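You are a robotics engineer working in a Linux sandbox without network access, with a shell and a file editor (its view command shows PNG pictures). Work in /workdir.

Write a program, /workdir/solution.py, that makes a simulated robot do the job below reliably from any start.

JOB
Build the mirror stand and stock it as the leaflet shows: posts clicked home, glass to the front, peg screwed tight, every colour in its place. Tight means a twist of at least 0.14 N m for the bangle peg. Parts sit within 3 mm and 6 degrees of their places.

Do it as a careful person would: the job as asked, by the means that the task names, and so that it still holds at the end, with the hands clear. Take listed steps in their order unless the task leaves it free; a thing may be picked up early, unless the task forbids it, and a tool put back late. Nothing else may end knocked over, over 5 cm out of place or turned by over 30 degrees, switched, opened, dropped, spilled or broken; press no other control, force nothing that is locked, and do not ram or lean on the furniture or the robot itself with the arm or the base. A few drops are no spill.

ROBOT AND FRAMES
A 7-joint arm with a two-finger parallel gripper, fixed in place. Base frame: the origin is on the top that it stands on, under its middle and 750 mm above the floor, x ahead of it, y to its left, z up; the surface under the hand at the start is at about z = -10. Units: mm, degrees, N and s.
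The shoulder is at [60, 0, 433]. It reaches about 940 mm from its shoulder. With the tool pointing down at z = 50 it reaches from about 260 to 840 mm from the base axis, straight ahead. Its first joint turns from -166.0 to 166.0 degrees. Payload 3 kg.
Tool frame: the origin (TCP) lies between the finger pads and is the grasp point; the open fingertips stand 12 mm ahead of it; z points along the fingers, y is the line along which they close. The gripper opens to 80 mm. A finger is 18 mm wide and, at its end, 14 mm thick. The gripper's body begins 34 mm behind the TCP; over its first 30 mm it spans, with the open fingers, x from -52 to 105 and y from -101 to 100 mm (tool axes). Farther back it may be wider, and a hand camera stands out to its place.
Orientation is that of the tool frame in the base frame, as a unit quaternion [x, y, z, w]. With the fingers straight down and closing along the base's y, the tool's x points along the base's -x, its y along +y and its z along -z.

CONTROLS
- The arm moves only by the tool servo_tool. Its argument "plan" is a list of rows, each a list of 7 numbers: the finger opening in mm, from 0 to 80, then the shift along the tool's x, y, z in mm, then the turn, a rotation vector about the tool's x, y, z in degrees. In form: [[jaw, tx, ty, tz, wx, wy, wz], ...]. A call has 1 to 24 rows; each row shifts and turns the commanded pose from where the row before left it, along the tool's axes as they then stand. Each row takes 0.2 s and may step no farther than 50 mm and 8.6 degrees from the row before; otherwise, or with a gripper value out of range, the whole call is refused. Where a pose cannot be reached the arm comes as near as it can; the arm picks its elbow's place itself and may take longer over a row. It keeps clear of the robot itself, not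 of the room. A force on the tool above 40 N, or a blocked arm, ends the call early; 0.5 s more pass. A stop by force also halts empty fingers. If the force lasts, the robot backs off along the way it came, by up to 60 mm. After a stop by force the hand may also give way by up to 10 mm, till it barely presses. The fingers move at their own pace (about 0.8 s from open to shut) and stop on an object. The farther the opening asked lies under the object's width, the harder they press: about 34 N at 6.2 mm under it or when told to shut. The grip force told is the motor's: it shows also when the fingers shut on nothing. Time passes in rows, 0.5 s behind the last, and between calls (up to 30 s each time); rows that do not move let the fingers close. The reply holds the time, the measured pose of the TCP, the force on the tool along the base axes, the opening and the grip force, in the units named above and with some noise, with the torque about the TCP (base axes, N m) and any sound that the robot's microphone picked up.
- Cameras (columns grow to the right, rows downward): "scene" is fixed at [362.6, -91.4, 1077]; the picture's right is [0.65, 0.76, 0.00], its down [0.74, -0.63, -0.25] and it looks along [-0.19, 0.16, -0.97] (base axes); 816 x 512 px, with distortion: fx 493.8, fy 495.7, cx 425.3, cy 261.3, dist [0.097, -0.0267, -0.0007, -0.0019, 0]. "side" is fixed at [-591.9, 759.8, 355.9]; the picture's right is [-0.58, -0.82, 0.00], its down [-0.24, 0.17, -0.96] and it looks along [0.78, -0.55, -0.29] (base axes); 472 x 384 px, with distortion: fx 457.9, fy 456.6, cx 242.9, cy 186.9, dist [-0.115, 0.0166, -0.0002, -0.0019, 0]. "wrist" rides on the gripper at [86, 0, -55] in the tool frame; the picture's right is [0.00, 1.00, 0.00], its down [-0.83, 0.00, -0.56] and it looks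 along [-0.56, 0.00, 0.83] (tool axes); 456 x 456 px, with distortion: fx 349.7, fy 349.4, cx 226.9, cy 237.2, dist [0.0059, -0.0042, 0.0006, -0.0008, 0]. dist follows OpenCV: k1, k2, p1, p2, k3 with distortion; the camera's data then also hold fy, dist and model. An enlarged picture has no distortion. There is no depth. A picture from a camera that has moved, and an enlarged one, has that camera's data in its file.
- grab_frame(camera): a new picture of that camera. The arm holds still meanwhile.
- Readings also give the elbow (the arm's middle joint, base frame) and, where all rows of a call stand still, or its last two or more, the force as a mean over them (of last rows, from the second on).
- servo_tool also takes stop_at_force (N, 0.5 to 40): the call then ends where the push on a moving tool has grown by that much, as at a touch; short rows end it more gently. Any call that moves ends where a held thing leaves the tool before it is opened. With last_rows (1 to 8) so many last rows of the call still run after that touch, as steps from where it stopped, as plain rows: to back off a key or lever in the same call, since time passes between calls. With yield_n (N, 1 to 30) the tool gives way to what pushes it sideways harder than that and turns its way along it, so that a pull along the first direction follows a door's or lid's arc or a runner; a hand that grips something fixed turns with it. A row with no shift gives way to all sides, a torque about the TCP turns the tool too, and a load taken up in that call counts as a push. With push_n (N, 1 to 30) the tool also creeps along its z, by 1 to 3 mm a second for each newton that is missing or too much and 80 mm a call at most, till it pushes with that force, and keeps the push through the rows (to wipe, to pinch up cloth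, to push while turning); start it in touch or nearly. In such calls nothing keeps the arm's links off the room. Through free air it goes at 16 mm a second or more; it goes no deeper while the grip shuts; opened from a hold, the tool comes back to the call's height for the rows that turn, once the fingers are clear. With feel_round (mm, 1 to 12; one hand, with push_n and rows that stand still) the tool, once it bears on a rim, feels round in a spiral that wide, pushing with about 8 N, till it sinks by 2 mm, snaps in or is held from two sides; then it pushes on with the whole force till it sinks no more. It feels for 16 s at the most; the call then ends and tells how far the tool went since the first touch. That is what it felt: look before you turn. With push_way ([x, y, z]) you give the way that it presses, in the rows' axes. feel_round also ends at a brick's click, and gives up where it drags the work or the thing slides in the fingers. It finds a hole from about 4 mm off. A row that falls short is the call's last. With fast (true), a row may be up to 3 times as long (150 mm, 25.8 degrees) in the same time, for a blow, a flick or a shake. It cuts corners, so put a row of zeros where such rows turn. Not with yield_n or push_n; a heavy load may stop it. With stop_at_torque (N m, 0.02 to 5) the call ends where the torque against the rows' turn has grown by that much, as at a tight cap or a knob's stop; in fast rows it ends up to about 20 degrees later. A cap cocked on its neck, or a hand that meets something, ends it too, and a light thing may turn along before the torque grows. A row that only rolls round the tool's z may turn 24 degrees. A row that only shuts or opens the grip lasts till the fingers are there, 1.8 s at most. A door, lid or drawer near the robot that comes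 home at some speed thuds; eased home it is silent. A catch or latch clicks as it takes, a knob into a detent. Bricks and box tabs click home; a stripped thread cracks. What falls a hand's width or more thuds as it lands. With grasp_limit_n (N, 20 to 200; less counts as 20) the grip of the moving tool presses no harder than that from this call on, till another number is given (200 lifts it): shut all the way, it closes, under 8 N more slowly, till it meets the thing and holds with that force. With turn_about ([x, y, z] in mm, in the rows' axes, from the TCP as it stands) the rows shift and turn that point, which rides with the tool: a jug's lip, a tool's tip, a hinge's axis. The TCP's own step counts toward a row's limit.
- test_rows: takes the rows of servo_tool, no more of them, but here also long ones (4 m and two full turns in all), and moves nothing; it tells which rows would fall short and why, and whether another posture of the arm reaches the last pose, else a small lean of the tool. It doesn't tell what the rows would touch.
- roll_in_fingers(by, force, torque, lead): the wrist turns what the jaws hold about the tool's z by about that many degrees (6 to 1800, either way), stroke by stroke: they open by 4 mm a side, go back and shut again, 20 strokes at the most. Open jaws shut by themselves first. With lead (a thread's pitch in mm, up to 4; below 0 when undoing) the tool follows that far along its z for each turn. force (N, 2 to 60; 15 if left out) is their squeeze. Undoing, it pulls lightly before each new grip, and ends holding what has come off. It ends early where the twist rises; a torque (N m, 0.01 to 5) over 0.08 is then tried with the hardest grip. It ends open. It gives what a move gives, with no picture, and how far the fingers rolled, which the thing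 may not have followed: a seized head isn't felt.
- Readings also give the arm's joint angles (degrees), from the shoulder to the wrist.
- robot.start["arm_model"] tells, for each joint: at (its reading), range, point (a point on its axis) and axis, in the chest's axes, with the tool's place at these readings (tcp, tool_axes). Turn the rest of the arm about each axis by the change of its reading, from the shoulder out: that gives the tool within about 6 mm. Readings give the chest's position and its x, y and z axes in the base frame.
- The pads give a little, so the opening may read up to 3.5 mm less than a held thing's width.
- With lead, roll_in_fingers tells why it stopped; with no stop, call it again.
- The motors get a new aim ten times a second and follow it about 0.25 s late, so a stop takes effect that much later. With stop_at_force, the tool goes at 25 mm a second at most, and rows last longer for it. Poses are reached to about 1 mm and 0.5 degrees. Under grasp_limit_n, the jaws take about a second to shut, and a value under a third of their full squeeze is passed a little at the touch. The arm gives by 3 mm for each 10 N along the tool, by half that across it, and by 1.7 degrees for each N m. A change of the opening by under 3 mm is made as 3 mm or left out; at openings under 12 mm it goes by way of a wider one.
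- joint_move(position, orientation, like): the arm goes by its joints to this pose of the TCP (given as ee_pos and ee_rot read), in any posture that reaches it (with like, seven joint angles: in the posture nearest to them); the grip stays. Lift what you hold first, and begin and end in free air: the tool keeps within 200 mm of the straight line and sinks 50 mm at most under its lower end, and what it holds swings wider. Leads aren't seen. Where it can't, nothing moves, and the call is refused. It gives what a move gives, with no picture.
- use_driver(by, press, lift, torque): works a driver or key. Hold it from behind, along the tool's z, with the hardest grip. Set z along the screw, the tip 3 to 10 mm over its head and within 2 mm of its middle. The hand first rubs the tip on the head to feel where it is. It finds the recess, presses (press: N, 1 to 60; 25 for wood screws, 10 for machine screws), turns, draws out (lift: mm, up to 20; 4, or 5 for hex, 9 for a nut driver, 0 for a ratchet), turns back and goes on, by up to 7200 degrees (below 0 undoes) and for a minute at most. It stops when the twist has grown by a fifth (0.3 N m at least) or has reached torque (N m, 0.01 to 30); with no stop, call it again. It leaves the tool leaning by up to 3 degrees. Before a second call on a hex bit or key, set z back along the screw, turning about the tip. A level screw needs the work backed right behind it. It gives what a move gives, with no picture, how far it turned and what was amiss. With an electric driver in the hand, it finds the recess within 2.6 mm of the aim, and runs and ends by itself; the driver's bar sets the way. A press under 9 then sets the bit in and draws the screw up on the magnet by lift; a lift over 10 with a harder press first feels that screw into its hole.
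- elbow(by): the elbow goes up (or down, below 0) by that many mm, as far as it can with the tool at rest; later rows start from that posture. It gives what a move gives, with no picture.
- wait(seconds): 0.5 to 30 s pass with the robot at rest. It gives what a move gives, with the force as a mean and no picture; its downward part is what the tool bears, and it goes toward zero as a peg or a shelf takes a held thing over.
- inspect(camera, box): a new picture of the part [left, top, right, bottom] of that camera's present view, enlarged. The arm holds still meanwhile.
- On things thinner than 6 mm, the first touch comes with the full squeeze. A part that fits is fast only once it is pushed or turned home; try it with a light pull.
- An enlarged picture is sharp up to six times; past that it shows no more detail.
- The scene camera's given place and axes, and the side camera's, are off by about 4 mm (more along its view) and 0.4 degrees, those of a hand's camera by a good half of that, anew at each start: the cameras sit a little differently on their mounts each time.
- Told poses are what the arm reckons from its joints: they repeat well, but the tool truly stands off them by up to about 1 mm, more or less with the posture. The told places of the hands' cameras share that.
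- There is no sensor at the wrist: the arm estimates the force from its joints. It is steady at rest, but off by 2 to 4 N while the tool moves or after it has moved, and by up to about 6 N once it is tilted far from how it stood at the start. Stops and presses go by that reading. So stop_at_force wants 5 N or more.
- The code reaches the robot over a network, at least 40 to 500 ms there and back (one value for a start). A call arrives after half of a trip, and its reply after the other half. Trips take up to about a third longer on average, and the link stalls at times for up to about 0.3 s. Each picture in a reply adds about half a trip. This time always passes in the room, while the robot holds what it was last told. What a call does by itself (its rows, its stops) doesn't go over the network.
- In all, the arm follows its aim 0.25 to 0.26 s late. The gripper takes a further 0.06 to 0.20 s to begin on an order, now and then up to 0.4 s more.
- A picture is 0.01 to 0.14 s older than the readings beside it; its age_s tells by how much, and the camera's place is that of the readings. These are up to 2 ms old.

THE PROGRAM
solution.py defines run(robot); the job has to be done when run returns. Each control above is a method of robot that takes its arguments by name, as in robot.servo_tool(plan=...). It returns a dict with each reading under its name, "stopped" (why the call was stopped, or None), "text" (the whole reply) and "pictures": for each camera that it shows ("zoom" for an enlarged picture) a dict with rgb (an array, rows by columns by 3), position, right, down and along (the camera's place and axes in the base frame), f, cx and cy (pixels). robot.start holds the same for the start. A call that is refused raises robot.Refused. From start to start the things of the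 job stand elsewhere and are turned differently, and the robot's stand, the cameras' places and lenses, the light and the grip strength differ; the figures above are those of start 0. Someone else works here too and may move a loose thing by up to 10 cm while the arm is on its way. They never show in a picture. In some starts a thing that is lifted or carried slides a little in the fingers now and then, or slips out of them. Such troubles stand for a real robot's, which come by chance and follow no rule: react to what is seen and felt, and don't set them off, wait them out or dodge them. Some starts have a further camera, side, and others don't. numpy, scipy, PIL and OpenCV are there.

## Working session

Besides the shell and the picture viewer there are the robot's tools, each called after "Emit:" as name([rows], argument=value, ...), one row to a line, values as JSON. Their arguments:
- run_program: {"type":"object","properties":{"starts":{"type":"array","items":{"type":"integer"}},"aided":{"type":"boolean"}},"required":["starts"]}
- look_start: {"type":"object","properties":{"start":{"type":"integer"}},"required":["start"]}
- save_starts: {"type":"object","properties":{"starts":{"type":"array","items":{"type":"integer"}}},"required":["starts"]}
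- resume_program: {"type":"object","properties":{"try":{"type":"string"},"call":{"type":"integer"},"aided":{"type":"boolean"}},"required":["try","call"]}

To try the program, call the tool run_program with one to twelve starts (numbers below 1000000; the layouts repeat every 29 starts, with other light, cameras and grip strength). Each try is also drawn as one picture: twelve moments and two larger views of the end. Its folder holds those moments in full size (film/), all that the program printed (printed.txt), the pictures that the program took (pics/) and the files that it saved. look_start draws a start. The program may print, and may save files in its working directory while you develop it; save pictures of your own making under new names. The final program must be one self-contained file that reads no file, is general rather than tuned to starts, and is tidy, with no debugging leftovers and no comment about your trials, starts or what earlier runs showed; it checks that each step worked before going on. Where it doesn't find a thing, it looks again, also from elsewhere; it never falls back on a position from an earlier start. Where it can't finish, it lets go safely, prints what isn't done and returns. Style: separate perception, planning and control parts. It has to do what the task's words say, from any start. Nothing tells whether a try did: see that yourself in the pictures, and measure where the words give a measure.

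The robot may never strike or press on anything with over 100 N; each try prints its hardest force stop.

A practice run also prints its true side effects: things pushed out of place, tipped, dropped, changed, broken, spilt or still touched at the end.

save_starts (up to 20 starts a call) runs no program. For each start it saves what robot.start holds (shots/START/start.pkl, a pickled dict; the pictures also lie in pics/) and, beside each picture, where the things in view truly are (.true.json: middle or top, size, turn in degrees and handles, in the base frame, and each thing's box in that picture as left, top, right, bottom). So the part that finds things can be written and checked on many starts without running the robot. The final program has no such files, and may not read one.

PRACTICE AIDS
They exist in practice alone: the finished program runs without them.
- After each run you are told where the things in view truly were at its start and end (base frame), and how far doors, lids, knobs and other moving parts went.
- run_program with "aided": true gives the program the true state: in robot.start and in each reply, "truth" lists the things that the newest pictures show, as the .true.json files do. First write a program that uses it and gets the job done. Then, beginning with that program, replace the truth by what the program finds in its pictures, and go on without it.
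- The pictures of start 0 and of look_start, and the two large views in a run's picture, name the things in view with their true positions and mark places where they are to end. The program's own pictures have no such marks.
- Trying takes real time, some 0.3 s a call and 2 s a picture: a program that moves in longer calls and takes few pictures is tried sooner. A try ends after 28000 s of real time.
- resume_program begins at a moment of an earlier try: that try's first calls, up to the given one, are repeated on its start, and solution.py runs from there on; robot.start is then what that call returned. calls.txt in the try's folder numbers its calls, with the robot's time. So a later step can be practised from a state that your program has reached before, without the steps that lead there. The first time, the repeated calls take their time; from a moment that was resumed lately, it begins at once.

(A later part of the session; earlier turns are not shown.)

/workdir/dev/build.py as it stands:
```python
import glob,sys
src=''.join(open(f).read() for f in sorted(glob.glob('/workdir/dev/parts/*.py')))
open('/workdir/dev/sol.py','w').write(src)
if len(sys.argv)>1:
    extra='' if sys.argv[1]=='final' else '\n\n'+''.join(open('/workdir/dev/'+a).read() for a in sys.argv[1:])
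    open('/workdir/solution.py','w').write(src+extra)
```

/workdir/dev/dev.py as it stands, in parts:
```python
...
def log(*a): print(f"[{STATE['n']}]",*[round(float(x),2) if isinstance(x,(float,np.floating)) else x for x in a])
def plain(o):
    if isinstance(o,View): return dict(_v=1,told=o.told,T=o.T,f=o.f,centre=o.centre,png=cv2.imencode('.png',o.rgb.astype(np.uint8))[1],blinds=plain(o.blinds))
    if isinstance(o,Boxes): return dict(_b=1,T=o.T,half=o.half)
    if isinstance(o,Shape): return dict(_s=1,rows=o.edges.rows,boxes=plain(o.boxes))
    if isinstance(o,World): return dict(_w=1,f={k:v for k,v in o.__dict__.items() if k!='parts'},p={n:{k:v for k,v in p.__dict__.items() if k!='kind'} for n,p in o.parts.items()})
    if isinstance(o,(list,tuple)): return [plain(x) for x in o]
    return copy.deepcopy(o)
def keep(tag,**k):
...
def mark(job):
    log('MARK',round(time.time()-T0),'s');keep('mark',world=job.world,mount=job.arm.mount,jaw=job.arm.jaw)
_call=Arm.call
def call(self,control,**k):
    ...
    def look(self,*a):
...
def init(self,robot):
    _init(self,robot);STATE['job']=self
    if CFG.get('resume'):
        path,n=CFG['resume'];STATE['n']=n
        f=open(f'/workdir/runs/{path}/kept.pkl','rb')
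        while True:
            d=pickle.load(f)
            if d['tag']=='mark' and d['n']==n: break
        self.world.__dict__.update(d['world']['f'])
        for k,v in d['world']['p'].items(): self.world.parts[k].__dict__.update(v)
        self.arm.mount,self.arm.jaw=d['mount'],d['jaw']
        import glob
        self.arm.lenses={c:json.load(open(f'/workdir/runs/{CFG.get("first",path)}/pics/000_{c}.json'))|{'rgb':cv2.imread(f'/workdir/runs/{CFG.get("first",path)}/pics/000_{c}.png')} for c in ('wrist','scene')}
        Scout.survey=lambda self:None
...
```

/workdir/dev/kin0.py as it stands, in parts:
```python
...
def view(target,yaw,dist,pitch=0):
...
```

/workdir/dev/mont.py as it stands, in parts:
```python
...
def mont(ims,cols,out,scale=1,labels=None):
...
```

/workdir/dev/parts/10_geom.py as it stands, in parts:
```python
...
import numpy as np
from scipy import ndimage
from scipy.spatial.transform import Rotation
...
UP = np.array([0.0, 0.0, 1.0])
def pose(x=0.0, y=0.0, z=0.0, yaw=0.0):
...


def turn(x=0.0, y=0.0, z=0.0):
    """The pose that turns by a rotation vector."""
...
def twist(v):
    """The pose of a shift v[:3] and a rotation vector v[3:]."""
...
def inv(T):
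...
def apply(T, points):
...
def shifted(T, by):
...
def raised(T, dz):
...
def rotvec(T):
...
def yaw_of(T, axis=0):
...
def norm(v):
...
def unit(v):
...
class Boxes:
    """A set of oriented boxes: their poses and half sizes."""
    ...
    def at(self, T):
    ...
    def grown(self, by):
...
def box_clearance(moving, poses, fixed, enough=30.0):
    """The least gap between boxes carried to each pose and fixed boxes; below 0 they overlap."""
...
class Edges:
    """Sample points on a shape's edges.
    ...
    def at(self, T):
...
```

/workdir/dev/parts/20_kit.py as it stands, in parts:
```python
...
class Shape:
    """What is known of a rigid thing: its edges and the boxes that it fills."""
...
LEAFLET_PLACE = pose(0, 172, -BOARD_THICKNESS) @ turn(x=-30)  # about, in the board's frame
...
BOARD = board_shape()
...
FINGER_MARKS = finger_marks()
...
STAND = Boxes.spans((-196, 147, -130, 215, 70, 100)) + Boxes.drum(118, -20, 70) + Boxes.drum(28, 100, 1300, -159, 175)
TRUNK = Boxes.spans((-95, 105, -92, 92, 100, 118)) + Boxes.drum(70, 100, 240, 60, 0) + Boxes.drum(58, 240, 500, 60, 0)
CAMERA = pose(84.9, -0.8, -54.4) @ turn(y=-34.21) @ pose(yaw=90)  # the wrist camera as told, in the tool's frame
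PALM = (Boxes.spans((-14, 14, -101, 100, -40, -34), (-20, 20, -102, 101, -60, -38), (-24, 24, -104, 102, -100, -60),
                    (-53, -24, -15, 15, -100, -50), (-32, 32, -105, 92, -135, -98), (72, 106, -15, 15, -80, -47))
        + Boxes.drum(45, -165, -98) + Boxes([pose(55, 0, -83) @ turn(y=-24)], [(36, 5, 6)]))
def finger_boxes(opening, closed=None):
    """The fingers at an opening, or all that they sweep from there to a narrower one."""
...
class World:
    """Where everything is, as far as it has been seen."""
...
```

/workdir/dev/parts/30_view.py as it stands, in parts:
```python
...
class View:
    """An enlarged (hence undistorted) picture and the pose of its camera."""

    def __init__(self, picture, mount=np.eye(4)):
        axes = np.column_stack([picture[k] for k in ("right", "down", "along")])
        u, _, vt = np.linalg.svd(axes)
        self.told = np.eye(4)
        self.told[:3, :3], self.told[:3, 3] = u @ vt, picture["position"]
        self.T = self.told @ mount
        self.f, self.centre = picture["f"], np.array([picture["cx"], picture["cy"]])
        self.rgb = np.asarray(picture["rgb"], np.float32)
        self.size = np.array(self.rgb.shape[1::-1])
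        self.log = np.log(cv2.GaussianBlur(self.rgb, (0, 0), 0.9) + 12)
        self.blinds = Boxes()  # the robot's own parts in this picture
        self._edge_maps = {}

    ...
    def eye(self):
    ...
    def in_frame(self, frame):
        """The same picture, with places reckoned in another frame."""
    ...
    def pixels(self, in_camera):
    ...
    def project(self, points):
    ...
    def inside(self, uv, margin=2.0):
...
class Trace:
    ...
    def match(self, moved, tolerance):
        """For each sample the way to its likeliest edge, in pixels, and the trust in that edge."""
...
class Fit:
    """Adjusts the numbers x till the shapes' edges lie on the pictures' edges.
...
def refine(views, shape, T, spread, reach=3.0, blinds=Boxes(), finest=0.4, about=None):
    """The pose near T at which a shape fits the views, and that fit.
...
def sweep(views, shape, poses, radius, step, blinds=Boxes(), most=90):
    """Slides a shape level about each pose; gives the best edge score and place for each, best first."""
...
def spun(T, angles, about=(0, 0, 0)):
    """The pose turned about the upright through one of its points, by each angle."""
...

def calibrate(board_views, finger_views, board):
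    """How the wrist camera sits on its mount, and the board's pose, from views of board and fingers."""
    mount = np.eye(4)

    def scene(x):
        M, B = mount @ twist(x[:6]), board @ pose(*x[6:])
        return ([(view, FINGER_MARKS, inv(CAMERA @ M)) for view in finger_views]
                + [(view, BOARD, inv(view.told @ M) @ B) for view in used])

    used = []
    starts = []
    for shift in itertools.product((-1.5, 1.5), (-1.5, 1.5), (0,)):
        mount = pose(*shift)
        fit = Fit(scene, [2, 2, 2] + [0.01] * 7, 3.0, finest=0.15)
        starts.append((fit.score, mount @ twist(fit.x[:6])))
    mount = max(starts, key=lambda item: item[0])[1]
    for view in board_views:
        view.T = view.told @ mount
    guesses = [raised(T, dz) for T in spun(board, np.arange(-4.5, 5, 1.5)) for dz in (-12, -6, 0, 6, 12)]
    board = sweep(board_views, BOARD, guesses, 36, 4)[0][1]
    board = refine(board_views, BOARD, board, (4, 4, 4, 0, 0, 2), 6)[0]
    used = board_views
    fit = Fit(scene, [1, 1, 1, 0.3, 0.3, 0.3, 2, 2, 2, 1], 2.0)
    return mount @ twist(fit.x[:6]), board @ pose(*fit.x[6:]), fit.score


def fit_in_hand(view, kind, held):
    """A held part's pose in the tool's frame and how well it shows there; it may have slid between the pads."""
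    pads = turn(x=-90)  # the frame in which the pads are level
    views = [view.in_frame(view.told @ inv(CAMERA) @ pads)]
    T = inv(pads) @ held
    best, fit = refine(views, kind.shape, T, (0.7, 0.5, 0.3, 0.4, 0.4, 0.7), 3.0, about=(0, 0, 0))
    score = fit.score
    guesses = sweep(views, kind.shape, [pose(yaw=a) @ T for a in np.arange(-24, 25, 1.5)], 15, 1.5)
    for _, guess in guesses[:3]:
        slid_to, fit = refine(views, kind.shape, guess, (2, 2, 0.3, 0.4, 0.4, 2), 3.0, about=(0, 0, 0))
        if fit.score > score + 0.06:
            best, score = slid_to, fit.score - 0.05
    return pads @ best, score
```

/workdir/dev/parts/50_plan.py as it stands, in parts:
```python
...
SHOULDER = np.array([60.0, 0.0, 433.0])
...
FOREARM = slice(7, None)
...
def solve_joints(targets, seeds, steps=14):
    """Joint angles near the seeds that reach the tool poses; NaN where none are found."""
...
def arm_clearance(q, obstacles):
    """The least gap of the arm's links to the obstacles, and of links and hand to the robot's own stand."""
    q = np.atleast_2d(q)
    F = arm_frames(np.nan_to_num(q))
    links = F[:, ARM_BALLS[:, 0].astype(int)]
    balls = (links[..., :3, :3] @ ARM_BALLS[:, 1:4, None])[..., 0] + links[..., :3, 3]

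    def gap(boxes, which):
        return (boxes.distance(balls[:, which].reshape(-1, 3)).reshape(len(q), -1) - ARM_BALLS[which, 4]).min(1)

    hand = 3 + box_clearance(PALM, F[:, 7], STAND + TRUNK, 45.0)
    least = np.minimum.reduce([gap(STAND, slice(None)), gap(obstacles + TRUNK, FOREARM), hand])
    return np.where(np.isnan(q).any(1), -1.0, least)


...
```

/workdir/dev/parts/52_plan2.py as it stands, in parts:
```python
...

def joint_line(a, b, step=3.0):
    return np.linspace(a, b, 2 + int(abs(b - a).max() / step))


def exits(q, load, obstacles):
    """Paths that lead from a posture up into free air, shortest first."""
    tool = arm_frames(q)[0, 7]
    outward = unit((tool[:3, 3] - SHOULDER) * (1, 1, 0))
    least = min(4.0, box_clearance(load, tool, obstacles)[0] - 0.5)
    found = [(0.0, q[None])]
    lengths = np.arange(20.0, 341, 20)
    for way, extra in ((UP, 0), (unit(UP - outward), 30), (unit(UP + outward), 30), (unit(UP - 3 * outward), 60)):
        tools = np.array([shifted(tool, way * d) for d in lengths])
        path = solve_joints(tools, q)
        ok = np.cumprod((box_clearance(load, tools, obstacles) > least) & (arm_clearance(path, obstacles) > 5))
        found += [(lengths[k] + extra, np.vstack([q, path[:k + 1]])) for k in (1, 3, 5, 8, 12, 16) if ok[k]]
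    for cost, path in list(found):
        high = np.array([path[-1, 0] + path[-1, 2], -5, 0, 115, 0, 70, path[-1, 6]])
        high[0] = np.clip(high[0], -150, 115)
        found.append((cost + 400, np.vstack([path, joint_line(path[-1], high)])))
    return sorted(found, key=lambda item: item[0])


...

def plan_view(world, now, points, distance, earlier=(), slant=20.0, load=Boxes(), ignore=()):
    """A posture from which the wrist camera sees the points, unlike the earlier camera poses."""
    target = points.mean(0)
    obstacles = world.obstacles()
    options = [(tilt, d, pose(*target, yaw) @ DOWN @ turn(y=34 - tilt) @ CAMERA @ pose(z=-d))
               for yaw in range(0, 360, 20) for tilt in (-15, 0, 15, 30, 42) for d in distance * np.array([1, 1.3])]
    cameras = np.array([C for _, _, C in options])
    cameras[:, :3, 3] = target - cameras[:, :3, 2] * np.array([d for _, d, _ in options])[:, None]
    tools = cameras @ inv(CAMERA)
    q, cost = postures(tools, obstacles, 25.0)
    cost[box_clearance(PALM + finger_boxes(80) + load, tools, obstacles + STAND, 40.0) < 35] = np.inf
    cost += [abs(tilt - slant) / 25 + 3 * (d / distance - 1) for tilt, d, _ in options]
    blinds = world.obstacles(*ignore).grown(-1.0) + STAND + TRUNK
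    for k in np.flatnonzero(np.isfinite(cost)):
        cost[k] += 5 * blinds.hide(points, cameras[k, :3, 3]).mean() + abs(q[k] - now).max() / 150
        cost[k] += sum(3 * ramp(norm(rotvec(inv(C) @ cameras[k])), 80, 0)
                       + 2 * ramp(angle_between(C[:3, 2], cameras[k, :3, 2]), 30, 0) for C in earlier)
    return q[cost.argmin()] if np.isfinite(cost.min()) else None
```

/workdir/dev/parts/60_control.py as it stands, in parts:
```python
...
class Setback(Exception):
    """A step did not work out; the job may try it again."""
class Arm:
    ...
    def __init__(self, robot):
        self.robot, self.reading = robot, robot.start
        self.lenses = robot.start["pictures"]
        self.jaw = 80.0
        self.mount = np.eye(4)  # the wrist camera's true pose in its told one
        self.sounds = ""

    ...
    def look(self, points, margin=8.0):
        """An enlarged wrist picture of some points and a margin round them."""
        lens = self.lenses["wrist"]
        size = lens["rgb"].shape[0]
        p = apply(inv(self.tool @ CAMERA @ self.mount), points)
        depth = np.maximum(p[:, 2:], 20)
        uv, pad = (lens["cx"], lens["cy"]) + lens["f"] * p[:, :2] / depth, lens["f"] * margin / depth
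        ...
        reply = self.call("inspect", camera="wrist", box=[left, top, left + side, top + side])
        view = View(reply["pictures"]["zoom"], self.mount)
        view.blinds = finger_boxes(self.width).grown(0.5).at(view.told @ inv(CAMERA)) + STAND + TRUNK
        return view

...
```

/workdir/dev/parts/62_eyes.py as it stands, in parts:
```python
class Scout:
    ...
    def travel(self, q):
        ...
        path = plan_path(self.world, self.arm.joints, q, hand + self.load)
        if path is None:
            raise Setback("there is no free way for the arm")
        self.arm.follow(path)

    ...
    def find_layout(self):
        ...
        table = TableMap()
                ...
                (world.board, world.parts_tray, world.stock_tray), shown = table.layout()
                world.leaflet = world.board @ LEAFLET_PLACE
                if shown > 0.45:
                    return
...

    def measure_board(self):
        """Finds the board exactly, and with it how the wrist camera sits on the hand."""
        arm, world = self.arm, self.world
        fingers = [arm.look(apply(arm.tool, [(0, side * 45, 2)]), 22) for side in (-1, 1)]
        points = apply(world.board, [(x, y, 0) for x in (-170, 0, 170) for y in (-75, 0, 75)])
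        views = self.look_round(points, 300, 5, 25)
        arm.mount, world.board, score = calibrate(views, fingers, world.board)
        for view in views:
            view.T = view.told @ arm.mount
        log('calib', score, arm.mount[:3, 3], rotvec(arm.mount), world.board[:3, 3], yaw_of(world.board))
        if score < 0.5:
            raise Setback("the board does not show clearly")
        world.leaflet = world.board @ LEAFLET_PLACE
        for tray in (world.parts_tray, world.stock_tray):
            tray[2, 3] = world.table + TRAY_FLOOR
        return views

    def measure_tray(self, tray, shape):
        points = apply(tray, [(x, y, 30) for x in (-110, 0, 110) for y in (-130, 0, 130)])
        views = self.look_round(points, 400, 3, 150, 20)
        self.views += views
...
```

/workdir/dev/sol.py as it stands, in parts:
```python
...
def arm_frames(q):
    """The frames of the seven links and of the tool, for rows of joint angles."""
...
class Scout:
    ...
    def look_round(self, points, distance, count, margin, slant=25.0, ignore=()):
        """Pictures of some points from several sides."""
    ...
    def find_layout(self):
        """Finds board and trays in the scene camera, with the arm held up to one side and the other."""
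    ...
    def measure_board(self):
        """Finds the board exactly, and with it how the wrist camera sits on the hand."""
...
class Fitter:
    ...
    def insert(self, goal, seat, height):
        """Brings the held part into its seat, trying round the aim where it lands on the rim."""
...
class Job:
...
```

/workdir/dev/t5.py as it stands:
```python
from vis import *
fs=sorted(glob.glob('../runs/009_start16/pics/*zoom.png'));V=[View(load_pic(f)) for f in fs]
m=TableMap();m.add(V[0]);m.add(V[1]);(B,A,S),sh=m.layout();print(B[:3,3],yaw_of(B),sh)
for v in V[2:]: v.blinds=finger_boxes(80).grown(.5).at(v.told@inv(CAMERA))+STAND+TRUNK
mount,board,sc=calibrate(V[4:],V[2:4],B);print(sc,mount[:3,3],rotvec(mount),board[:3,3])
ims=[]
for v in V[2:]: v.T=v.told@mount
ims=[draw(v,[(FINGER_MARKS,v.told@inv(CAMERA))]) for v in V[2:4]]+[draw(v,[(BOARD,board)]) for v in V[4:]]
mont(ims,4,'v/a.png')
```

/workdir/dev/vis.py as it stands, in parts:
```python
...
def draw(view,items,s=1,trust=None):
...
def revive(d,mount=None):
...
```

View /workdir/dev/v/a.png

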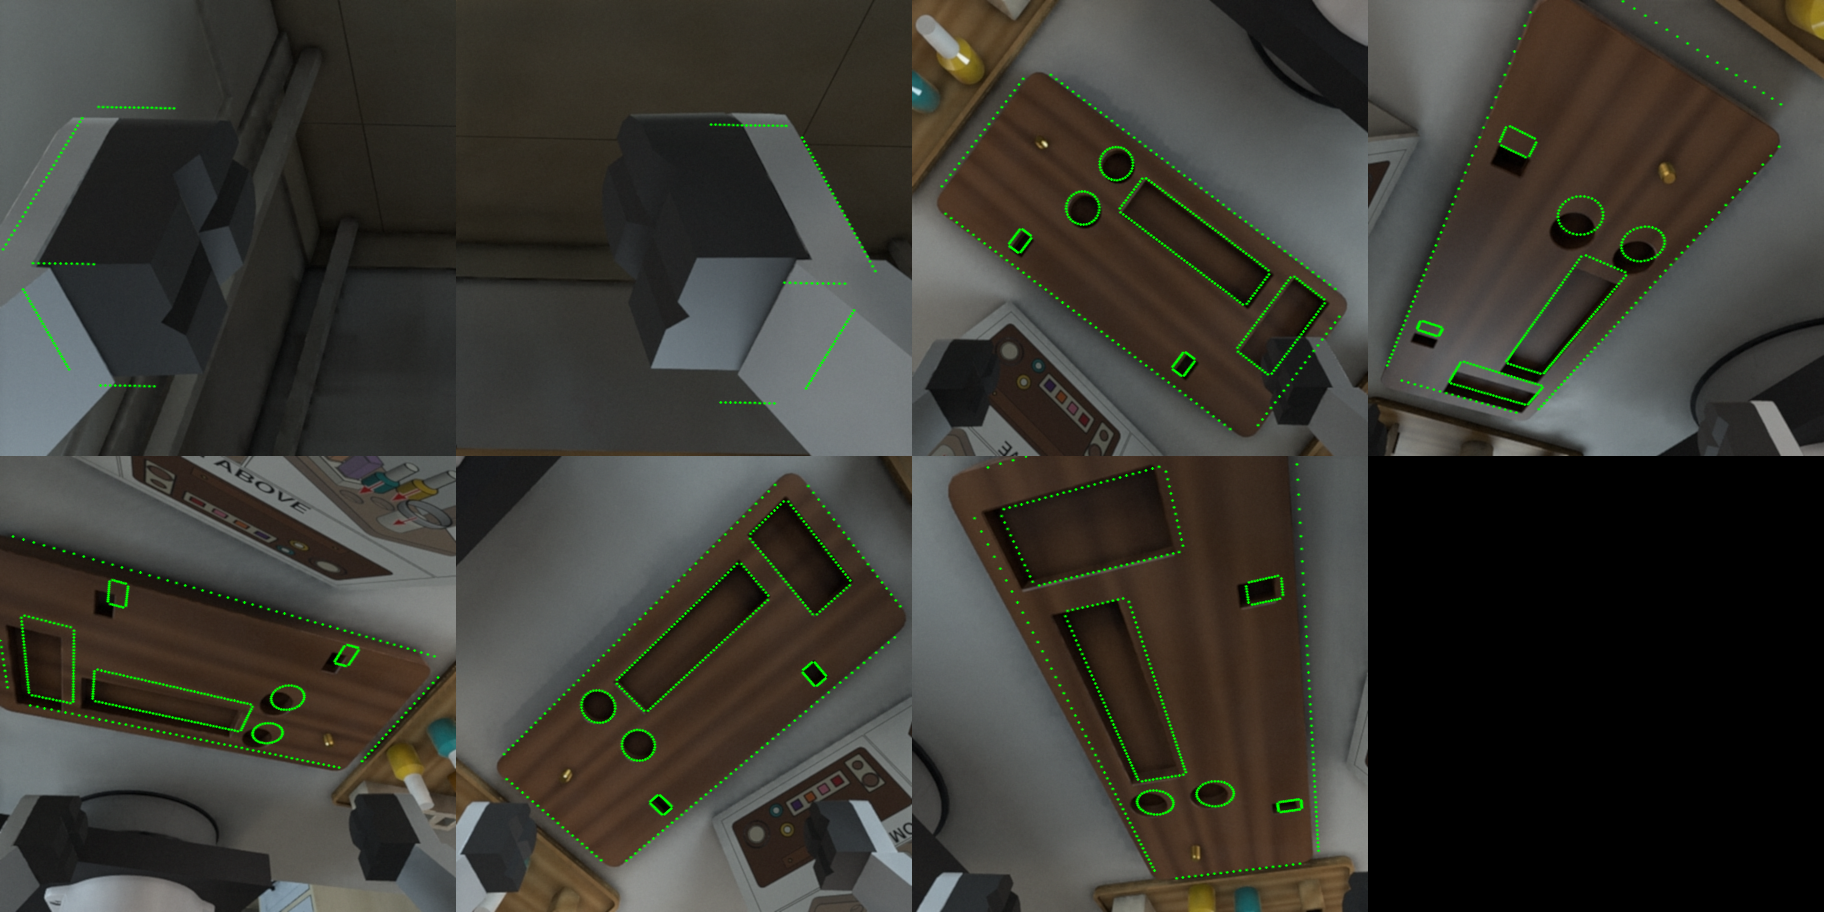

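```bash
cd /workdir/dev && python3 - <<'E'
p='/workdir/dev/parts/30_view.py';s=open(p).read()
a=s.index('def calibrate');b=s.index('def fit_in_hand')
s=s[:a]+'''def board_in_view(view, rough):
    """The board's pose as one view shows it, and how well it fits."""
    guesses = [raised(T, dz) for T in spun(rough, np.arange(-4.5, 5, 1.5)) for dz in (-12, -6, 0, 6, 12)]
    fits = [refine([view], BOARD, T, (4, 4, 4, 0.4, 0.4, 2), 7) for _, T in sweep([view], BOARD, guesses, 36, 4)[:3]]
    return max(((fit.score, T) for T, fit in fits), key=lambda item: item[0])


def calibrate(board_views, finger_views, rough):
    """How the wrist camera sits on its mount, and the board's pose, from views of board and fingers."""
    singles = [board_in_view(view, rough) for view in board_views]
    top, board = max(singles, key=lambda item: item[0])
    good = [(view, T) for view, (score, T) in zip(board_views, singles) if score > 0.75 * top]
    mount, marks, fingers = np.eye(4), BOARD.edges.points[::20], []

    def scene(x):
        M, B = mount @ twist(x[:6]), board @ pose(*x[6:])
        return ([(view, BOARD, inv(view.told @ M) @ B) for view, _ in good]
                + [(view, FINGER_MARKS, inv(CAMERA @ M)) for view in fingers])

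    def misses(x):
        off = [view.pixels(apply(S, marks)) - view.project(apply(T, marks)) for (view, _, S), (_, T) in zip(scene(x), good)]
        return np.append(off, x[:6] / (2, 2, 2, 0.3, 0.3, 0.3))

    x = optimize.least_squares(misses, np.zeros(10), loss="soft_l1").x
    for fingers, reach in (([], 2.0), (finger_views, 1.2)):
        mount, board = mount @ twist(x[:6]), board @ pose(*x[6:])
        fit = Fit(scene, [1, 1, 1, 0.3, 0.3, 0.3, 2, 2, 2, 1], reach, finest=0.3)
        x = fit.x
        log('cal', len(good), fit.score, (mount @ twist(x[:6]))[:3, 3], rotvec(mount @ twist(x[:6])), x, [t.match(0 * t.scale, 0.3)[1].mean().round(2).item() for t in fit.traces])
    return mount @ twist(x[:6]), board @ pose(*x[6:]), fit.score if len(good) > 2 else 0.0


'''+s[b:]
open(p,'w').write(s)
p='/workdir/dev/parts/10_geom.py';s=open(p).read()
s=s.replace("from scipy import ndimage","from scipy import ndimage, optimize");open(p,'w').write(s)
p='/workdir/dev/parts/62_eyes.py';s=open(p).read()
l="        fingers = [arm.look(apply(arm.tool, [(0, side * 45, 2)]), 22) for side in (-1, 1)]\n"
s=s.replace(l,"").replace("        arm.mount, world.board, score",l+"        arm.mount, world.board, score");open(p,'w').write(s)
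p='/workdir/dev/build.py';s=open(p).read()
s=s.replace("write(src)","write(src+'\\nnp.set_printoptions(precision=2,suppress=True,linewidth=200)\\nVERBOSE=[1]\\ndef log(*a):\\n    if VERBOSE: print(*[round(float(x),2) if isinstance(x,(float,np.floating)) else x for x in a])\\ndef keep(*a,**k): pass\\n')");open(p,'w').write(s)
E
python3 build.py; time python3 t5.py; cat > t6.py <<'E'
from vis import *
fv,bv,pv,B,mount,board=pickle.load(open('../runs/008_start0/log.pkl','rb'))
bv=[revive(d,np.eye(4)) for d in bv];fv=[revive(d,np.eye(4)) for d in fv]
for v in bv: v.blinds=finger_boxes(80).grown(.5).at(v.told@inv(CAMERA))+STAND+TRUNK
print(calibrate(bv,fv,B)[1][:3,3])
Cs=[]
for s in range(40):
    d=pickle.load(open(f'../shots/{s}/start.pkl','rb'));T=pose(*d['ee_pos']);T[:3,:3]=Rotation.from_quat(d['ee_rot']).as_matrix()
    D=inv(CAMERA)@inv(T)@View(d['pictures']['wrist']).told;Cs.append(np.r_[D[:3,3],rotvec(D)])
print(np.mean(Cs,0),np.std(Cs,0))
E
python3 t6.py
```

```text
[315. -10.  16.] -86.0 0.80400527
cal 5 0.73 [ 5.33 -1.37 -1.63] [-0.06 -0.2   1.96] [ 2.26  0.49 -1.71 -0.01 -0.51  1.06  0.79  0.59  1.28 -1.06] [0.77, 0.83, 0.54, 0.76, 0.63]
cal 5 0.73 [ 5.9  -2.25 -1.39] [-0.2  -0.31  2.07] [ 0.54 -0.89  0.24 -0.14 -0.11  0.11  0.17 -0.02 -0.09 -0.14] [0.78, 0.75, 0.58, 0.84, 0.66, 0.39, 0.86]
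0.7274719318770672 [ 5.9  -2.25 -1.39] [-0.2  -0.31  2.07] [321.66   2.72  17.71]
cal 4 0.91 [ 0.92 -0.63  3.62] [-0.02  0.   -0.12] [-0.06 -0.17 -0.08 -0.03  0.01 -0.04 -0.    0.   -0.04  0.04] [0.94, 0.89, 0.86, 0.93]
cal 4 0.89 [ 0.99 -0.31  4.78] [ 0.06 -0.01 -0.02] [ 0.07  0.31  1.16  0.08 -0.02  0.1  -0.05 -0.17 -0.61 -0.1 ] [0.91, 0.88, 0.84, 0.91, 0.89, 0.9]
[226.59 199.31  11.77]
[ 0.   -0.01  0.03 -0.01  0.01  0.01] [0.18 0.16 0.17 0.05 0.04 0.06]
real	0m4.698s
user	0m4.653s
sys	0m0.205s
```

```bash
cd /workdir/dev && cat >> t5.py <<'E'
ims=[]
for v,f in zip(V[4:],fs[4:]):
    v.T=v.told;sc,T=board_in_view(v,B);print(sc.round(2),T[:3,3],rotvec(T),v.eye,v.f,json.load(open(f[:-3]+'json')).get('age_s'));ims.append(draw(v,[(BOARD,T)]))
mont(ims,5,'v/a.png',.8)
E
python3 t5.py | tail -5; cat ../runs/009_start16/calls.txt | tr '\n' ';'
```

```text
0.88 [324.25   0.93  16.34] [ -0.03  -0.21 -87.07] [314.4 -10.7 316.7] 349.7 0.139
0.85 [324.29   7.2   17.29] [  0.74  -0.09 -87.45] [ 416.3 -184.7  238. ] 416.1 0.13
0.87 [317.02   8.27  17.57] [  0.85   0.18 -87.49] [504.8  59.2 237.1] 349.7 0.134
0.91 [319.78  -1.87  17.11] [ -0.44   0.03 -87.05] [255.4  40.8 305.5] 357.5 0.129
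0.89 [316.86   4.    18.5 ] [  0.59   0.06 -87.12] [349.3 189.  237.4] 430.9 0.118
1 1.0 s servo_tool;2 3.2 s joint_move;3 3.2 s inspect;4 9.8 s joint_move;5 9.9 s inspect;6 11.6 s inspect;7 11.7 s inspect;8 14.8 s servo_tool;9 17.8 s servo_tool;10 19.6 s joint_move;11 19.7 s inspect;12 23.2 s servo_tool;13 25.4 s joint_move;14 25.5 s inspect;15 28.8 s servo_tool;16 28.9 s inspect;17 32.4 s servo_tool;18 35.6 s servo_tool;19 37.3 s joint_move;20 40.5 s servo_tool;21 40.5 s inspect;22 43.5 s servo_tool;23 43.5 s inspect;
```

View /workdir/dev/v/a.png

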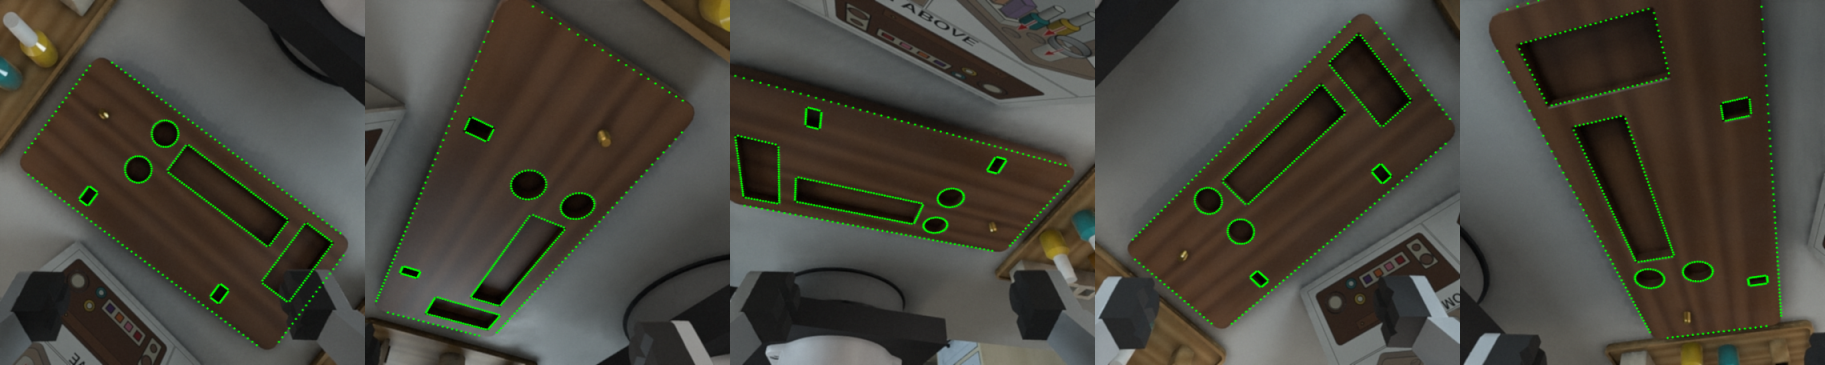

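```bash
cd /workdir/dev && cat >> t5.py <<'E'
S=[(v,board_in_view(v,B)[1]) for v in V[4:]];marks=BOARD.edges.points[::20]
def res(x,S): return np.array([v.pixels(apply(inv(v.told@twist(x[:6]))@B@pose(*x[6:]),marks))-v.project(apply(T,marks)) for v,T in S])
for drop in (None,0,1,2,3,4):
    U=[s for k,s in enumerate(S) if k!=drop]
    x=optimize.least_squares(lambda x:res(x,U).ravel(),np.zeros(10)).x;print(drop,x,np.sqrt((res(x,S)**2).mean((1,2))))
E
python3 t5.py | tail -6
```

```text
None [  2.24  -2.27   0.24  -0.09   0.47   0.46 -13.22   6.88   0.37  -1.42] [0.83 0.28 0.96 0.98 0.97]
0 [  0.04  -4.84   2.57  -0.21   0.89  -0.11 -13.51   6.76  -2.5   -0.69] [2.34 0.43 0.88 0.31 0.84]
1 [  1.65  -2.27  -0.07  -0.1    0.58   0.21 -13.39   6.86   0.75  -1.15] [0.86 0.52 0.84 1.03 0.97]
2 [  2.13  -1.31   0.26   0.07   0.46   0.05 -13.05   6.91   0.33  -1.02] [0.79 0.44 1.47 0.9  0.78]
3 [  3.63  -1.8   -1.04  -0.23   0.18   0.68 -13.55   7.03   2.11  -1.74] [0.22 0.52 0.89 2.   0.75]
4 [  3.78  -2.45  -0.14  -0.11   0.22   1.08 -12.95   6.79   0.39  -2.15] [0.78 0.37 0.76 0.89 1.58]
```

```bash
cd /workdir/dev && cat > x2.py <<'E'
def run(robot):
    job=Job(robot);arm=job.arm
    job.scout.find_layout()
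    lk=arm.look
    def look2(*a):
        T0=arm.tool;v0=lk(*a);T1=arm.tool;arm.call('wait',seconds=1.0);v1=lk(*a)
        d=cv2.phaseCorrelate(v0.log[...,1],v1.log[...,1])[0]
        log((inv(T0)@T1)[:3,3],(inv(T0)@arm.tool)[:3,3],rotvec(inv(T0)@arm.tool),np.array(d),v1.centre-v0.centre,(inv(v0.told)@v1.told)[:3,3],rotvec(inv(v0.told)@v1.told))
        keep('two',v0=v0,v1=v1,q=arm.joints,tool=arm.tool,B=job.world.board)
        return v1
    arm.look=look2
    job.scout.measure_board()
    job.scout.look_round(apply(job.world.board, [(x, y, 0) for x in (-170, 0, 170) for y in (-75, 0, 75)]),230,5,25,34)
E
python3 build.py x2.py dev.py; cat >> vis.py <<'E'
def unplain(o):
    if isinstance(o,list): return [unplain(x) for x in o]
    if not isinstance(o,dict): return o
    if '_b' in o: return Boxes(o['T'],o['half'])
    if '_s' in o: return Shape(Edges(o['rows']),unplain(o['boxes']))
    if '_v' in o:
        t=o['told'];v=View(dict(right=t[:3,0],down=t[:3,1],along=t[:3,2],position=t[:3,3],f=o['f'],cx=o['centre'][0],cy=o['centre'][1],rgb=cv2.imdecode(o['png'],1)))
        v.T=o['T'];v.blinds=unplain(o['blinds']);return v
    if '_w' in o:
        W=World();W.__dict__.update(o['f'])
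        for k,v in o['p'].items(): W.parts[k].__dict__.update(v)
        return W
    return {k:unplain(v) for k,v in o.items()}
def kept(run,*tags):
    f=open(glob.glob(f'/workdir/runs/{int(run):03d}_*/kept.pkl')[0],'rb')
    while True:
        try: d=pickle.load(f)
        except EOFError: return
        if d['tag'] in tags: yield unplain(d)
E
cat > p.sh <<'E'
d=$(ls -d /workdir/runs/${1}* | tail -1); echo $d; sed 's/  */ /g' $d/printed.txt | grep -v '^ *$' | cut -c1-${2:-200}
E
```

```text
(no output)
```

Emit:
run_program(starts=[16], aided=true)

```text
start 16: the program ran to its end; ended at 55 s after 37 calls; force stops 0; side effects: none; picture: runs/010_start16/film.png
truly, at the start (base frame, mm): mirror middle [344.0, 345.0, 65.0], turned -90.0 degrees; top rail middle [159.0, 343.0, 17.0], turned -90.0 degrees; bangle middle [400.0, -374.0, 11.0], turned -87.0 degrees; lipstick rack middle [218.0, -289.0, 17.0], turned -87.0 degrees; brush holder middle [247.0, -398.0, 25.0], turned -87.0 degrees; red lipstick middle [296.0, -353.0, 39.0], turned -98.0 degrees; pink lipstick middle [279.0, -318.0, 39.0], turned 174.0 degrees; orange lipstick middle [334.0, -358.0, 39.0], turned -87.0 degrees; purple lipstick middle [390.0, -447.0, 33.0], turned 113.0 degrees; teal nail polish middle [338.0, -238.0, 36.0], turned -87.0 degrees; yellow nail polish middle [292.0, -224.0, 36.0], turned -75.0 degrees; black powder brush middle [403.0, -234.0, 64.0], turned -87.0 degrees; white blusher brush middle [406.0, -289.0, 64.0], turned -87.0 degrees; grooved post middle [244.0, 404.0, 77.0], turned -90.0 degrees; grooved post middle [244.0, 344.0, 77.0], turned -90.0 degrees; bangle peg middle [245.0, 274.0, 29.0], turned 90.0 degrees
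truly, at the end (base frame, mm): mirror middle [344.0, 345.0, 65.0], turned -90.0 degrees; top rail middle [159.0, 343.0, 17.0], turned -90.0 degrees; bangle middle [400.0, -374.0, 11.0], turned -87.0 degrees; lipstick rack middle [218.0, -289.0, 17.0], turned -87.0 degrees; brush holder middle [247.0, -398.0, 25.0], turned -87.0 degrees; red lipstick middle [296.0, -353.0, 39.0], turned -98.0 degrees; pink lipstick middle [279.0, -318.0, 39.0], turned 174.0 degrees; orange lipstick middle [334.0, -358.0, 39.0], turned -87.0 degrees; purple lipstick middle [390.0, -447.0, 33.0], turned 113.0 degrees; teal nail polish middle [338.0, -238.0, 36.0], turned -87.0 degrees; yellow nail polish middle [292.0, -224.0, 36.0], turned -75.0 degrees; black powder brush middle [403.0, -234.0, 64.0], turned -87.0 degrees; white blusher brush middle [406.0, -289.0, 64.0], turned -87.0 degrees; grooved post middle [244.0, 404.0, 77.0], turned -90.0 degrees; grooved post middle [244.0, 344.0, 77.0], turned -90.0 degrees; bangle peg middle [245.0, 274.0, 29.0], turned 90.0 degrees
                                                                                                                                                                                                                                                                                                                                                                                                                                                                                                                                                                                                                                                                                                                                                                                                                                                                                                                                                                                                                                                                                                                                                                                                                                                                                                                                                                      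                                                                                                                                                                                                                                                                                                                                                                                                                                                                                                                                                                                                                                                                                                                                                                                                                                                                                                                                       
open: ['first post', 'second post', 'mirror', 'top rail', 'bangle peg', 'brush holder', 'lipstick rack', 'red lipstick', 'pink lipstick', 'orange lipstick', 'purple lipstick', 'teal nail polish', 'yellow nail polish', 'bangle', 'black powder brush', 'white blusher brush'] 47 s
```

```bash
cd /workdir/dev && bash p.sh
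```

```text
/workdir/runs/010_start16
[11] [0. 0. 0.] [-0.06 0.01 -0.16] [0. 0. 0.] [ 0.07 -0.17] [0. 0.] [-0. 0. -0.1] [-0.01 -0. 0. ]
[16] [0. 0. 0.] [ 0.05 -0.09 -0.01] [0. 0. 0.] [ 0. -0.02] [0. 0.] [-0.05 0.06 0.06] [-0. 0.01 -0. ]
[20] [0. 0. 0.] [-0.13 0.15 0.22] [0.12 0.02 0.1 ] [ 0.01 -0.27] [0. 0.] [ 0.32 0.07 -0.07] [ 0.02 -0.06 0.05]
[27] [0. 0. 0.] [ 0.01 0.28 -0.1 ] [ 0.02 0.01 -0.11] [ 0.06 -0.18] [ 0.4 -0.6] [0. 0. 0.] [ 0. 0.07 -0.11]
[31] [0. 0. 0.] [-0.29 0.25 -0.16] [ 0.08 0.07 -0.17] [ 0.25 -0.41] [0. 0.] [-0.06 0.23 0.07] [ 0.03 0.02 -0.11]
[34] [0. 0. 0.] [0. 0. 0.] [0. 0. 0.] [0.01 0.01] [0. 0.] [0. 0. 0.] [0. 0. 0.]
[37] [0. 0. 0.] [0. 0. 0.] [0. 0. 0.] [0. 0.01] [0. 0.] [0. 0. 0.] [ 0. 0. -0.]
[37] cal 5 0.67 [ 2.97 -2.11 -0.84] [-0.15 0.26 1.48] [-0.41 0.02 -0.46 0. 0.03 0.68 0.28 0.24 0.02 -0.45] [0.69, 0.78, 0.64, 0.56, 0.7]
[37] cal 5 0.68 [ 3.97 -2.38 -1.29] [-0.22 0.06 1.87] [ 1. -0.29 -0.45 -0.08 -0.2 0.39 0.23 0.2 0.42 -0.41] [0.7, 0.77, 0.62, 0.6, 0.69, 0.19, 0.96]
[37] calib 0.68 [ 3.97 -2.38 -1.29] [-0.22 0.06 1.87] [321.63 3.28 17.79] -88.63
ENDED there is no free way for the arm
[37] MARK 47 s
open: ['first post', 'second post', 'mirror', 'top rail', 'bangle peg', 'brush holder', 'lipstick rack', 'red lipstick', 'pink lipstick', 'orange lipstick', 'purple lipstick', 'teal nail polish', 'yel
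```

```bash
cd /workdir/dev && cat > t7.py <<'E'
from vis import *
D=list(kept(10,'two'));B=D[0]['B'];fv=[d['v1'] for d in D[5:]];D=D[:5]
S=[]
for d in D:
    v=d['v1'];T=board_in_view(v,B)[1];T,f=refine([v],BOARD,T,(4,4,4,2,2,2),1.5,finest=.3);S.append((v,T,d['q']));print(f.score.round(2),T[:3,3],rotvec(T),d['q'])
marks=BOARD.edges.points[::20]
def res(x):
    o=[]
    for v,T,q in S:
        K=arm_frames(q+x[12:19])[0,7]@inv(arm_frames(q)[0,7])
        uv=v.pixels(apply(inv(K@v.told@twist(x[:6]))@B@twist(x[6:12]),marks));uv=v.centre+(uv-v.centre)*(1+x[19:21]/100)
        o.append(uv-v.project(apply(T,marks)))
    return np.array(o)
for name,tilt,j,f in (('rigid',0,0,0),('tilt',1,0,0),('joints',0,.1,0),('f',0,0,1),('all',1,.1,1)):
    sp=np.array([3,3,3,.5,.5,.5,50,50,50,tilt,tilt,5]+[j]*7+[f,f])+1e-6
    x=optimize.least_squares(lambda x:np.append(res(x*sp)/2,x),np.zeros(21)).x*sp;print(name,x,np.sqrt((res(x)**2).mean((1,2))))
E
python3 t7.py
```

```text
0.88 [323.99   1.09  16.21] [  0.04  -0.3  -87.05] [ 22.   -2.3 -10.7 156.4 -19.   58.1 -13.8]
0.84 [324.43   7.15  17.43] [  0.8   -0.13 -87.47] [ -25.8   -2.9    7.   165.2   13.9   24.  -151.6]
0.87 [317.04   7.94  17.58] [  0.97   0.13 -87.52] [ -13.2    2.    17.5  158.3   -5.9   27.8 -190.5]
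0.91 [320.34  -1.49  17.85] [ -0.5    0.03 -87.07] [-66.7 -47.8  74.7 168.5  61.1  70.4 -10.3]
0.87 [316.56   3.76  18.67] [  0.64   0.02 -87.16] [-46.3 -59.3  94.5 165.6  76.9  56.9  75. ]
rigid [  2.21  -2.16  -0.12  -0.1    0.46   0.23 -13.26   6.91   0.94   0.    -0.    -1.21   0.    -0.    -0.     0.    -0.     0.     0.     0.    -0.  ] [0.98 0.49 0.88 1.19 0.68]
tilt [  1.98  -1.97  -0.07  -0.06   0.5    0.13 -13.24   6.84   0.96   0.38   0.12  -1.12  -0.     0.     0.    -0.    -0.    -0.     0.     0.     0.  ] [0.99 0.45 0.79 1.21 0.6 ]
joints [  2.61  -1.53  -0.99  -0.05   0.46   0.1  -13.22   6.12   1.86   0.     0.    -0.81   0.    -0.03   0.15  -0.03  -0.21   0.13  -0.     0.     0.  ] [0.31 0.29 0.4  0.36 0.34]
f [  2.31  -1.19   1.06   0.07   0.44   0.23 -13.26   6.93   1.13   0.    -0.    -1.23   0.    -0.     0.     0.    -0.     0.    -0.    -0.38  -0.76] [0.92 0.52 0.88 1.16 0.65]
all [  2.5   -1.1   -0.46   0.04   0.48   0.03 -13.23   6.16   1.83   0.26   0.09  -0.75   0.    -0.03   0.15  -0.04  -0.2    0.13  -0.01  -0.12  -0.26] [0.35 0.24 0.3  0.42 0.24]
```

```bash
cd /workdir/dev && python3 - <<'E'
p='/workdir/dev/parts/30_view.py';s=open(p).read()
s=s.replace('''    def __init__(self, picture, mount=np.eye(4)):''','''    def __init__(self, picture, joints=None):''').replace('''        self.T = self.told @ mount
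        self.f''','''        self.T, self.joints, self.tool = self.told, joints, None
        self.f''')
s=s.replace("view.told @ inv(CAMERA) @ pads","view.tool @ pads")
a=s.index('def board_in_view');b=s.index('def fit_in_hand')
s=s[:a]+'''def best_fit(views, shape, guesses, spread, reach, blinds=Boxes(), finest=0.4):
    """The best score and pose that any of the guesses can be refined to."""
    fits = [refine(views, shape, T, spread, reach, blinds, finest) for _, T in guesses]
    return max(((fit.score, T) for T, fit in fits), key=lambda item: item[0])


class Calibration:
    """How the wrist camera sits on its mount, and by how much the joints are off their readings."""

    SPREAD = np.array([2.5] * 3 + [0.3] * 3 + [0.12] * 7)

    def __init__(self, x=np.zeros(13)):
        self.camera, self.bias = CAMERA @ twist(x[:6]), x[6:]

    def correction(self, joints):
        told, true = arm_frames([joints, joints + self.bias])[:, 7]
        return true @ inv(told)

    def place(self, view):
        view.tool = self.correction(view.joints) @ view.told @ inv(CAMERA)
        view.T = view.tool @ self.camera


def calibrate(board_views, finger_views, rough):
    """The calibration and the board's pose that explain views of the board and of the open fingers."""
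    boards, fingers = [], []
    guesses = [raised(T, dz) for T in spun(rough, np.arange(-4.5, 5, 1.5)) for dz in (-12, -6, 0, 6, 12)]
    for view in board_views:
        score, T = best_fit([view], BOARD, sweep([view], BOARD, guesses, 36, 4)[:3], (4, 4, 4, 1, 1, 2), 7, finest=0.3)
        log('board view', score)
        if score > 0.6:
            boards.append((view, view.project(apply(T, BOARD.edges.points[::20]))))
    for view in finger_views:
        view = view.in_frame(view.T)
        near = sweep([view], FINGER_MARKS, [raised(inv(CAMERA), dz) for dz in range(-8, 9, 2)], 9, 0.5)
        score, T = best_fit([view], FINGER_MARKS, near[:3], (1, 1, 2, 0.3, 0.3, 0.3), 1, finest=0.15)
        log('finger view', score)
        if score > 0.55:
            fingers.append((view, view.project(apply(T, FINGER_MARKS.edges.points[::8]))))
    if len(boards) < 4 or len(fingers) < 2:
        return None, rough

    def misses(x):
        trial, board, off = Calibration(x[:13]), rough @ pose(*x[13:]), [x[:13] / Calibration.SPREAD]
        for view, uv in boards:
            trial.place(view)
            off.append((view.project(apply(board, BOARD.edges.points[::20])) - uv)[view.inside(uv)].ravel() / 1.5)
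        for view, uv in fingers:
            marks = apply(inv(trial.camera), FINGER_MARKS.edges.points[::8])
            off.append((view.pixels(marks) - uv)[view.inside(uv)].ravel() / 4)
        return np.concatenate(off)

    x = optimize.least_squares(misses, np.zeros(17)).x
    log('calibration', x, np.sqrt((misses(x) ** 2).mean()))
    return Calibration(x[:13]), rough @ pose(*x[13:])


'''+s[b:]
open(p,'w').write(s)

p='/workdir/dev/parts/60_control.py';s=open(p).read()
s=s.replace("        self.mount = np.eye(4)  # the wrist camera's true pose in its told one\n","        self.calibration = Calibration()\n")
s=s.replace('''as_matrix()
        return T
''','''as_matrix()
        return self.calibration.correction(self.joints) @ T
''')
s=s.replace("self.tool @ CAMERA @ self.mount","self.tool @ self.calibration.camera")
s=s.replace('''        view = View(reply["pictures"]["zoom"], self.mount)
        view.blinds = finger_boxes(self.width).grown(0.5).at(view.told @ inv(CAMERA)) + STAND + TRUNK''','''        view = View(reply["pictures"]["zoom"], self.joints)
        self.calibration.place(view)
        view.blinds = finger_boxes(self.width).grown(0.5).at(view.tool) + STAND + TRUNK''')
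open(p,'w').write(s)

p='/workdir/dev/parts/62_eyes.py';s=open(p).read()
a=s.index('    def measure_board');b=s.index('        world.leaflet = world.board @ LEAFLET_PLACE\n        for tray')
s=s[:a]+'''    def measure_board(self):
        """Finds the board exactly, and calibrates the arm and its camera on it."""
        arm, world = self.arm, self.world
        points = apply(world.board, [(x, y, 0) for x in (-170, 0, 170) for y in (-75, 0, 75)])
        for distance in (300, 360):
            views = self.look_round(points, distance, 6, 25)
            fingers = [arm.look(apply(arm.tool, [(0, side * 45, 2)]), 24) for side in (-1, 1)]
            for view in fingers:
                view.blinds = Boxes()
            keep('calibration', views=views, fingers=fingers, board=world.board)
            calibration, world.board = calibrate(views, fingers, world.board)
            if calibration is not None:
                break
        else:
            raise Setback("the board does not show clearly")
        arm.calibration = calibration
        for view in views:
            calibration.place(view)
        log('board', world.board[:3, 3], yaw_of(world.board))
'''+s[b:]
s=s.replace('''        if path is None:
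''','''        if path is None:
            keep('nopath', world=self.world, a=self.arm.joints, b=q, load=hand + self.load)
''')
open(p,'w').write(s)

p='/workdir/dev/parts/50_plan.py';s=open(p).read()
s=s.replace('''    """The least gap of the arm's links to the obstacles, and of links and hand to the robot's own stand."""''','''    """The least gap of the arm's links to the obstacles; gaps within the robot, which it minds itself, count fourfold."""''')
s=s.replace('''    hand = 3 + box_clearance(PALM, F[:, 7], STAND + TRUNK, 45.0)
    least = np.minimum.reduce([gap(STAND, slice(None)), gap(obstacles + TRUNK, FOREARM), hand])
''','''    own = np.min([gap(STAND, slice(None)), gap(TRUNK, FOREARM), box_clearance(PALM, F[:, 7], STAND + TRUNK, 15.0)], 0)
    least = np.minimum(4 * own, gap(obstacles, FOREARM))
''')
open(p,'w').write(s)

p='/workdir/dev/parts/52_plan2.py';s=open(p).read()
a=s.index('def exits');b=s.index('def plan_view')
s=s[:a]+'''def exits(q, gaps):
    """Paths that lead from a posture up into free air, each with a cost; the plainest ones come first."""
    tool = arm_frames(q)[0, 7]
    out = unit((tool[:3, 3] - SHOULDER) * (1, 1, 0))
    side, back = np.cross(UP, out), -tool[:3, 2]
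    least = min(4.0, gaps(q)[0] - 0.7)
    lengths = np.append([7, 14], np.arange(25.0, 330, 20))
    ways = [UP, UP + back, UP + 0.4 * out, UP - out, UP + side, UP - side, back, UP + out, UP - 3 * out,
            UP + 3 * side, UP - 3 * side, UP + 3 * out]
    for n, (lean, way) in enumerate(itertools.product((0, 0.15, -0.15), ways)):
        tools = np.array([turn(*side * lean * d) @ tool for d in lengths])
        tools[:, :3, 3] = tool[:3, 3] + unit(way) * lengths[:, None]
        path = np.vstack([q, solve_joints(tools, q)])
        gap = gaps(path)
        reached = np.cumprod((gap > least) & (abs(np.diff(path, axis=0, prepend=q[None])).max(1) < 30))
        found = [(lengths[k - 1] + 10 * n, path[:k + 1]) for k in (4, 6, 8, 11, 14, 18) if reached[k] and gap[k] > ROOMY]
        if n == 0 and gap[0] > ROOMY:
            found.insert(0, (0.0, path[:1]))
        for cost, path in found[::-2]:
            heading = yaw_of(shifted(arm_frames(path[-1])[0, 7], -SHOULDER), 3)
            high = np.array([np.clip(heading, -150, 110), -12, 0, 128, 0, 64, path[-1, 6]])
            onward = joint_line(path[-1], high)
            if gaps(onward).min() > ROOMY:
                found.append((cost + 400, np.vstack([path, onward])))
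        yield found


def plan_path(world, start, goal, load):
    """Joint angles from one posture to another that keep the arm and its load clear of everything."""
    obstacles = world.obstacles()
    corners = load.corners()

    def gaps(path):
        tools = arm_frames(np.nan_to_num(path))[:, 7]
        return np.minimum(box_clearance(load, tools, obstacles + STAND + TRUNK), arm_clearance(path, obstacles))

    def passable(path):
        tools = arm_frames(path)[:, 7]
        if norm(apply(tools[0], corners) - apply(tools[-1], corners)).max() < 40 and len(path) < 8:
            gap = gaps(path)
            return gap.min() > min(10, gap[0] - 1, gap[-1] - 1)
        lowest = (tools[:, 2, :3] @ corners.T + tools[:, 2, 3:]).min()
        return lowest > world.table + ABOVE_LOOSE_THINGS and gaps(path[::4]).min() > ROOMY and gaps(path).min() > ROOMY

    if passable(joint_line(start, goal)):
        return joint_line(start, goal)
    ups, downs = [], []
    for new_ups, new_downs in zip(exits(start, gaps), exits(goal, gaps)):
        pairs = [*itertools.product(new_ups, downs + new_downs), *itertools.product(ups, new_downs)]
        for (_, up), (_, down) in sorted(pairs, key=lambda pair: pair[0][0] + pair[1][0]):
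            across = joint_line(up[-1], down[-1])
            if passable(across):
                return np.vstack([up, across, down[::-1]])
        ups, downs = ups + new_ups, downs + new_downs
    return None


'''+s[b:]
s=s.replace("def joint_line","ROOMY = 18.0  # the gap kept on the way from place to place\nABOVE_LOOSE_THINGS = 140.0  # and the height over the table\n\n\ndef joint_line")
open(p,'w').write(s)
p='/workdir/dev/dev.py';s=open(p).read()
s=s.replace("mount=job.arm.mount","mount=job.arm.calibration.__dict__").replace("self.arm.mount,self.arm.jaw=d['mount'],d['jaw']","self.arm.calibration.__dict__,self.arm.jaw=d['mount'],d['jaw']").replace("told=o.told,","told=o.told,tool=o.tool,joints=o.joints,")
open(p,'w').write(s)
p='/workdir/dev/vis.py';s=open(p).read()
s=s.replace("v.T=o['T'];","v.T=o['T'];v.tool=o.get('tool');v.joints=o.get('joints');");open(p,'w').write(s)
E
python3 build.py dev.py; cat > t7.py <<'E'
from vis import *
D=list(kept(10,'two'));B=D[0]['B']
for d in D: d['v1'].joints=d['q']
fv=[d['v1'] for d in D[5:]]
for v in fv: v.blinds=Boxes()
print(calibrate([d['v1'] for d in D[:5]],fv,B)[1][:3,3])
E
python3 t7.py
```

```text
board view 0.88
board view 0.84
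board view 0.88
board view 0.91
board view 0.87
finger view 0.95
finger view 0.95
calibration [  2.24  -0.79  -1.22   0.07   0.52   0.1   -0.    -0.05   0.15  -0.04  -0.26   0.18  -0.04 -13.12   5.98   2.19  -0.7 ] 0.27
[320.05   3.51  18.19]
```

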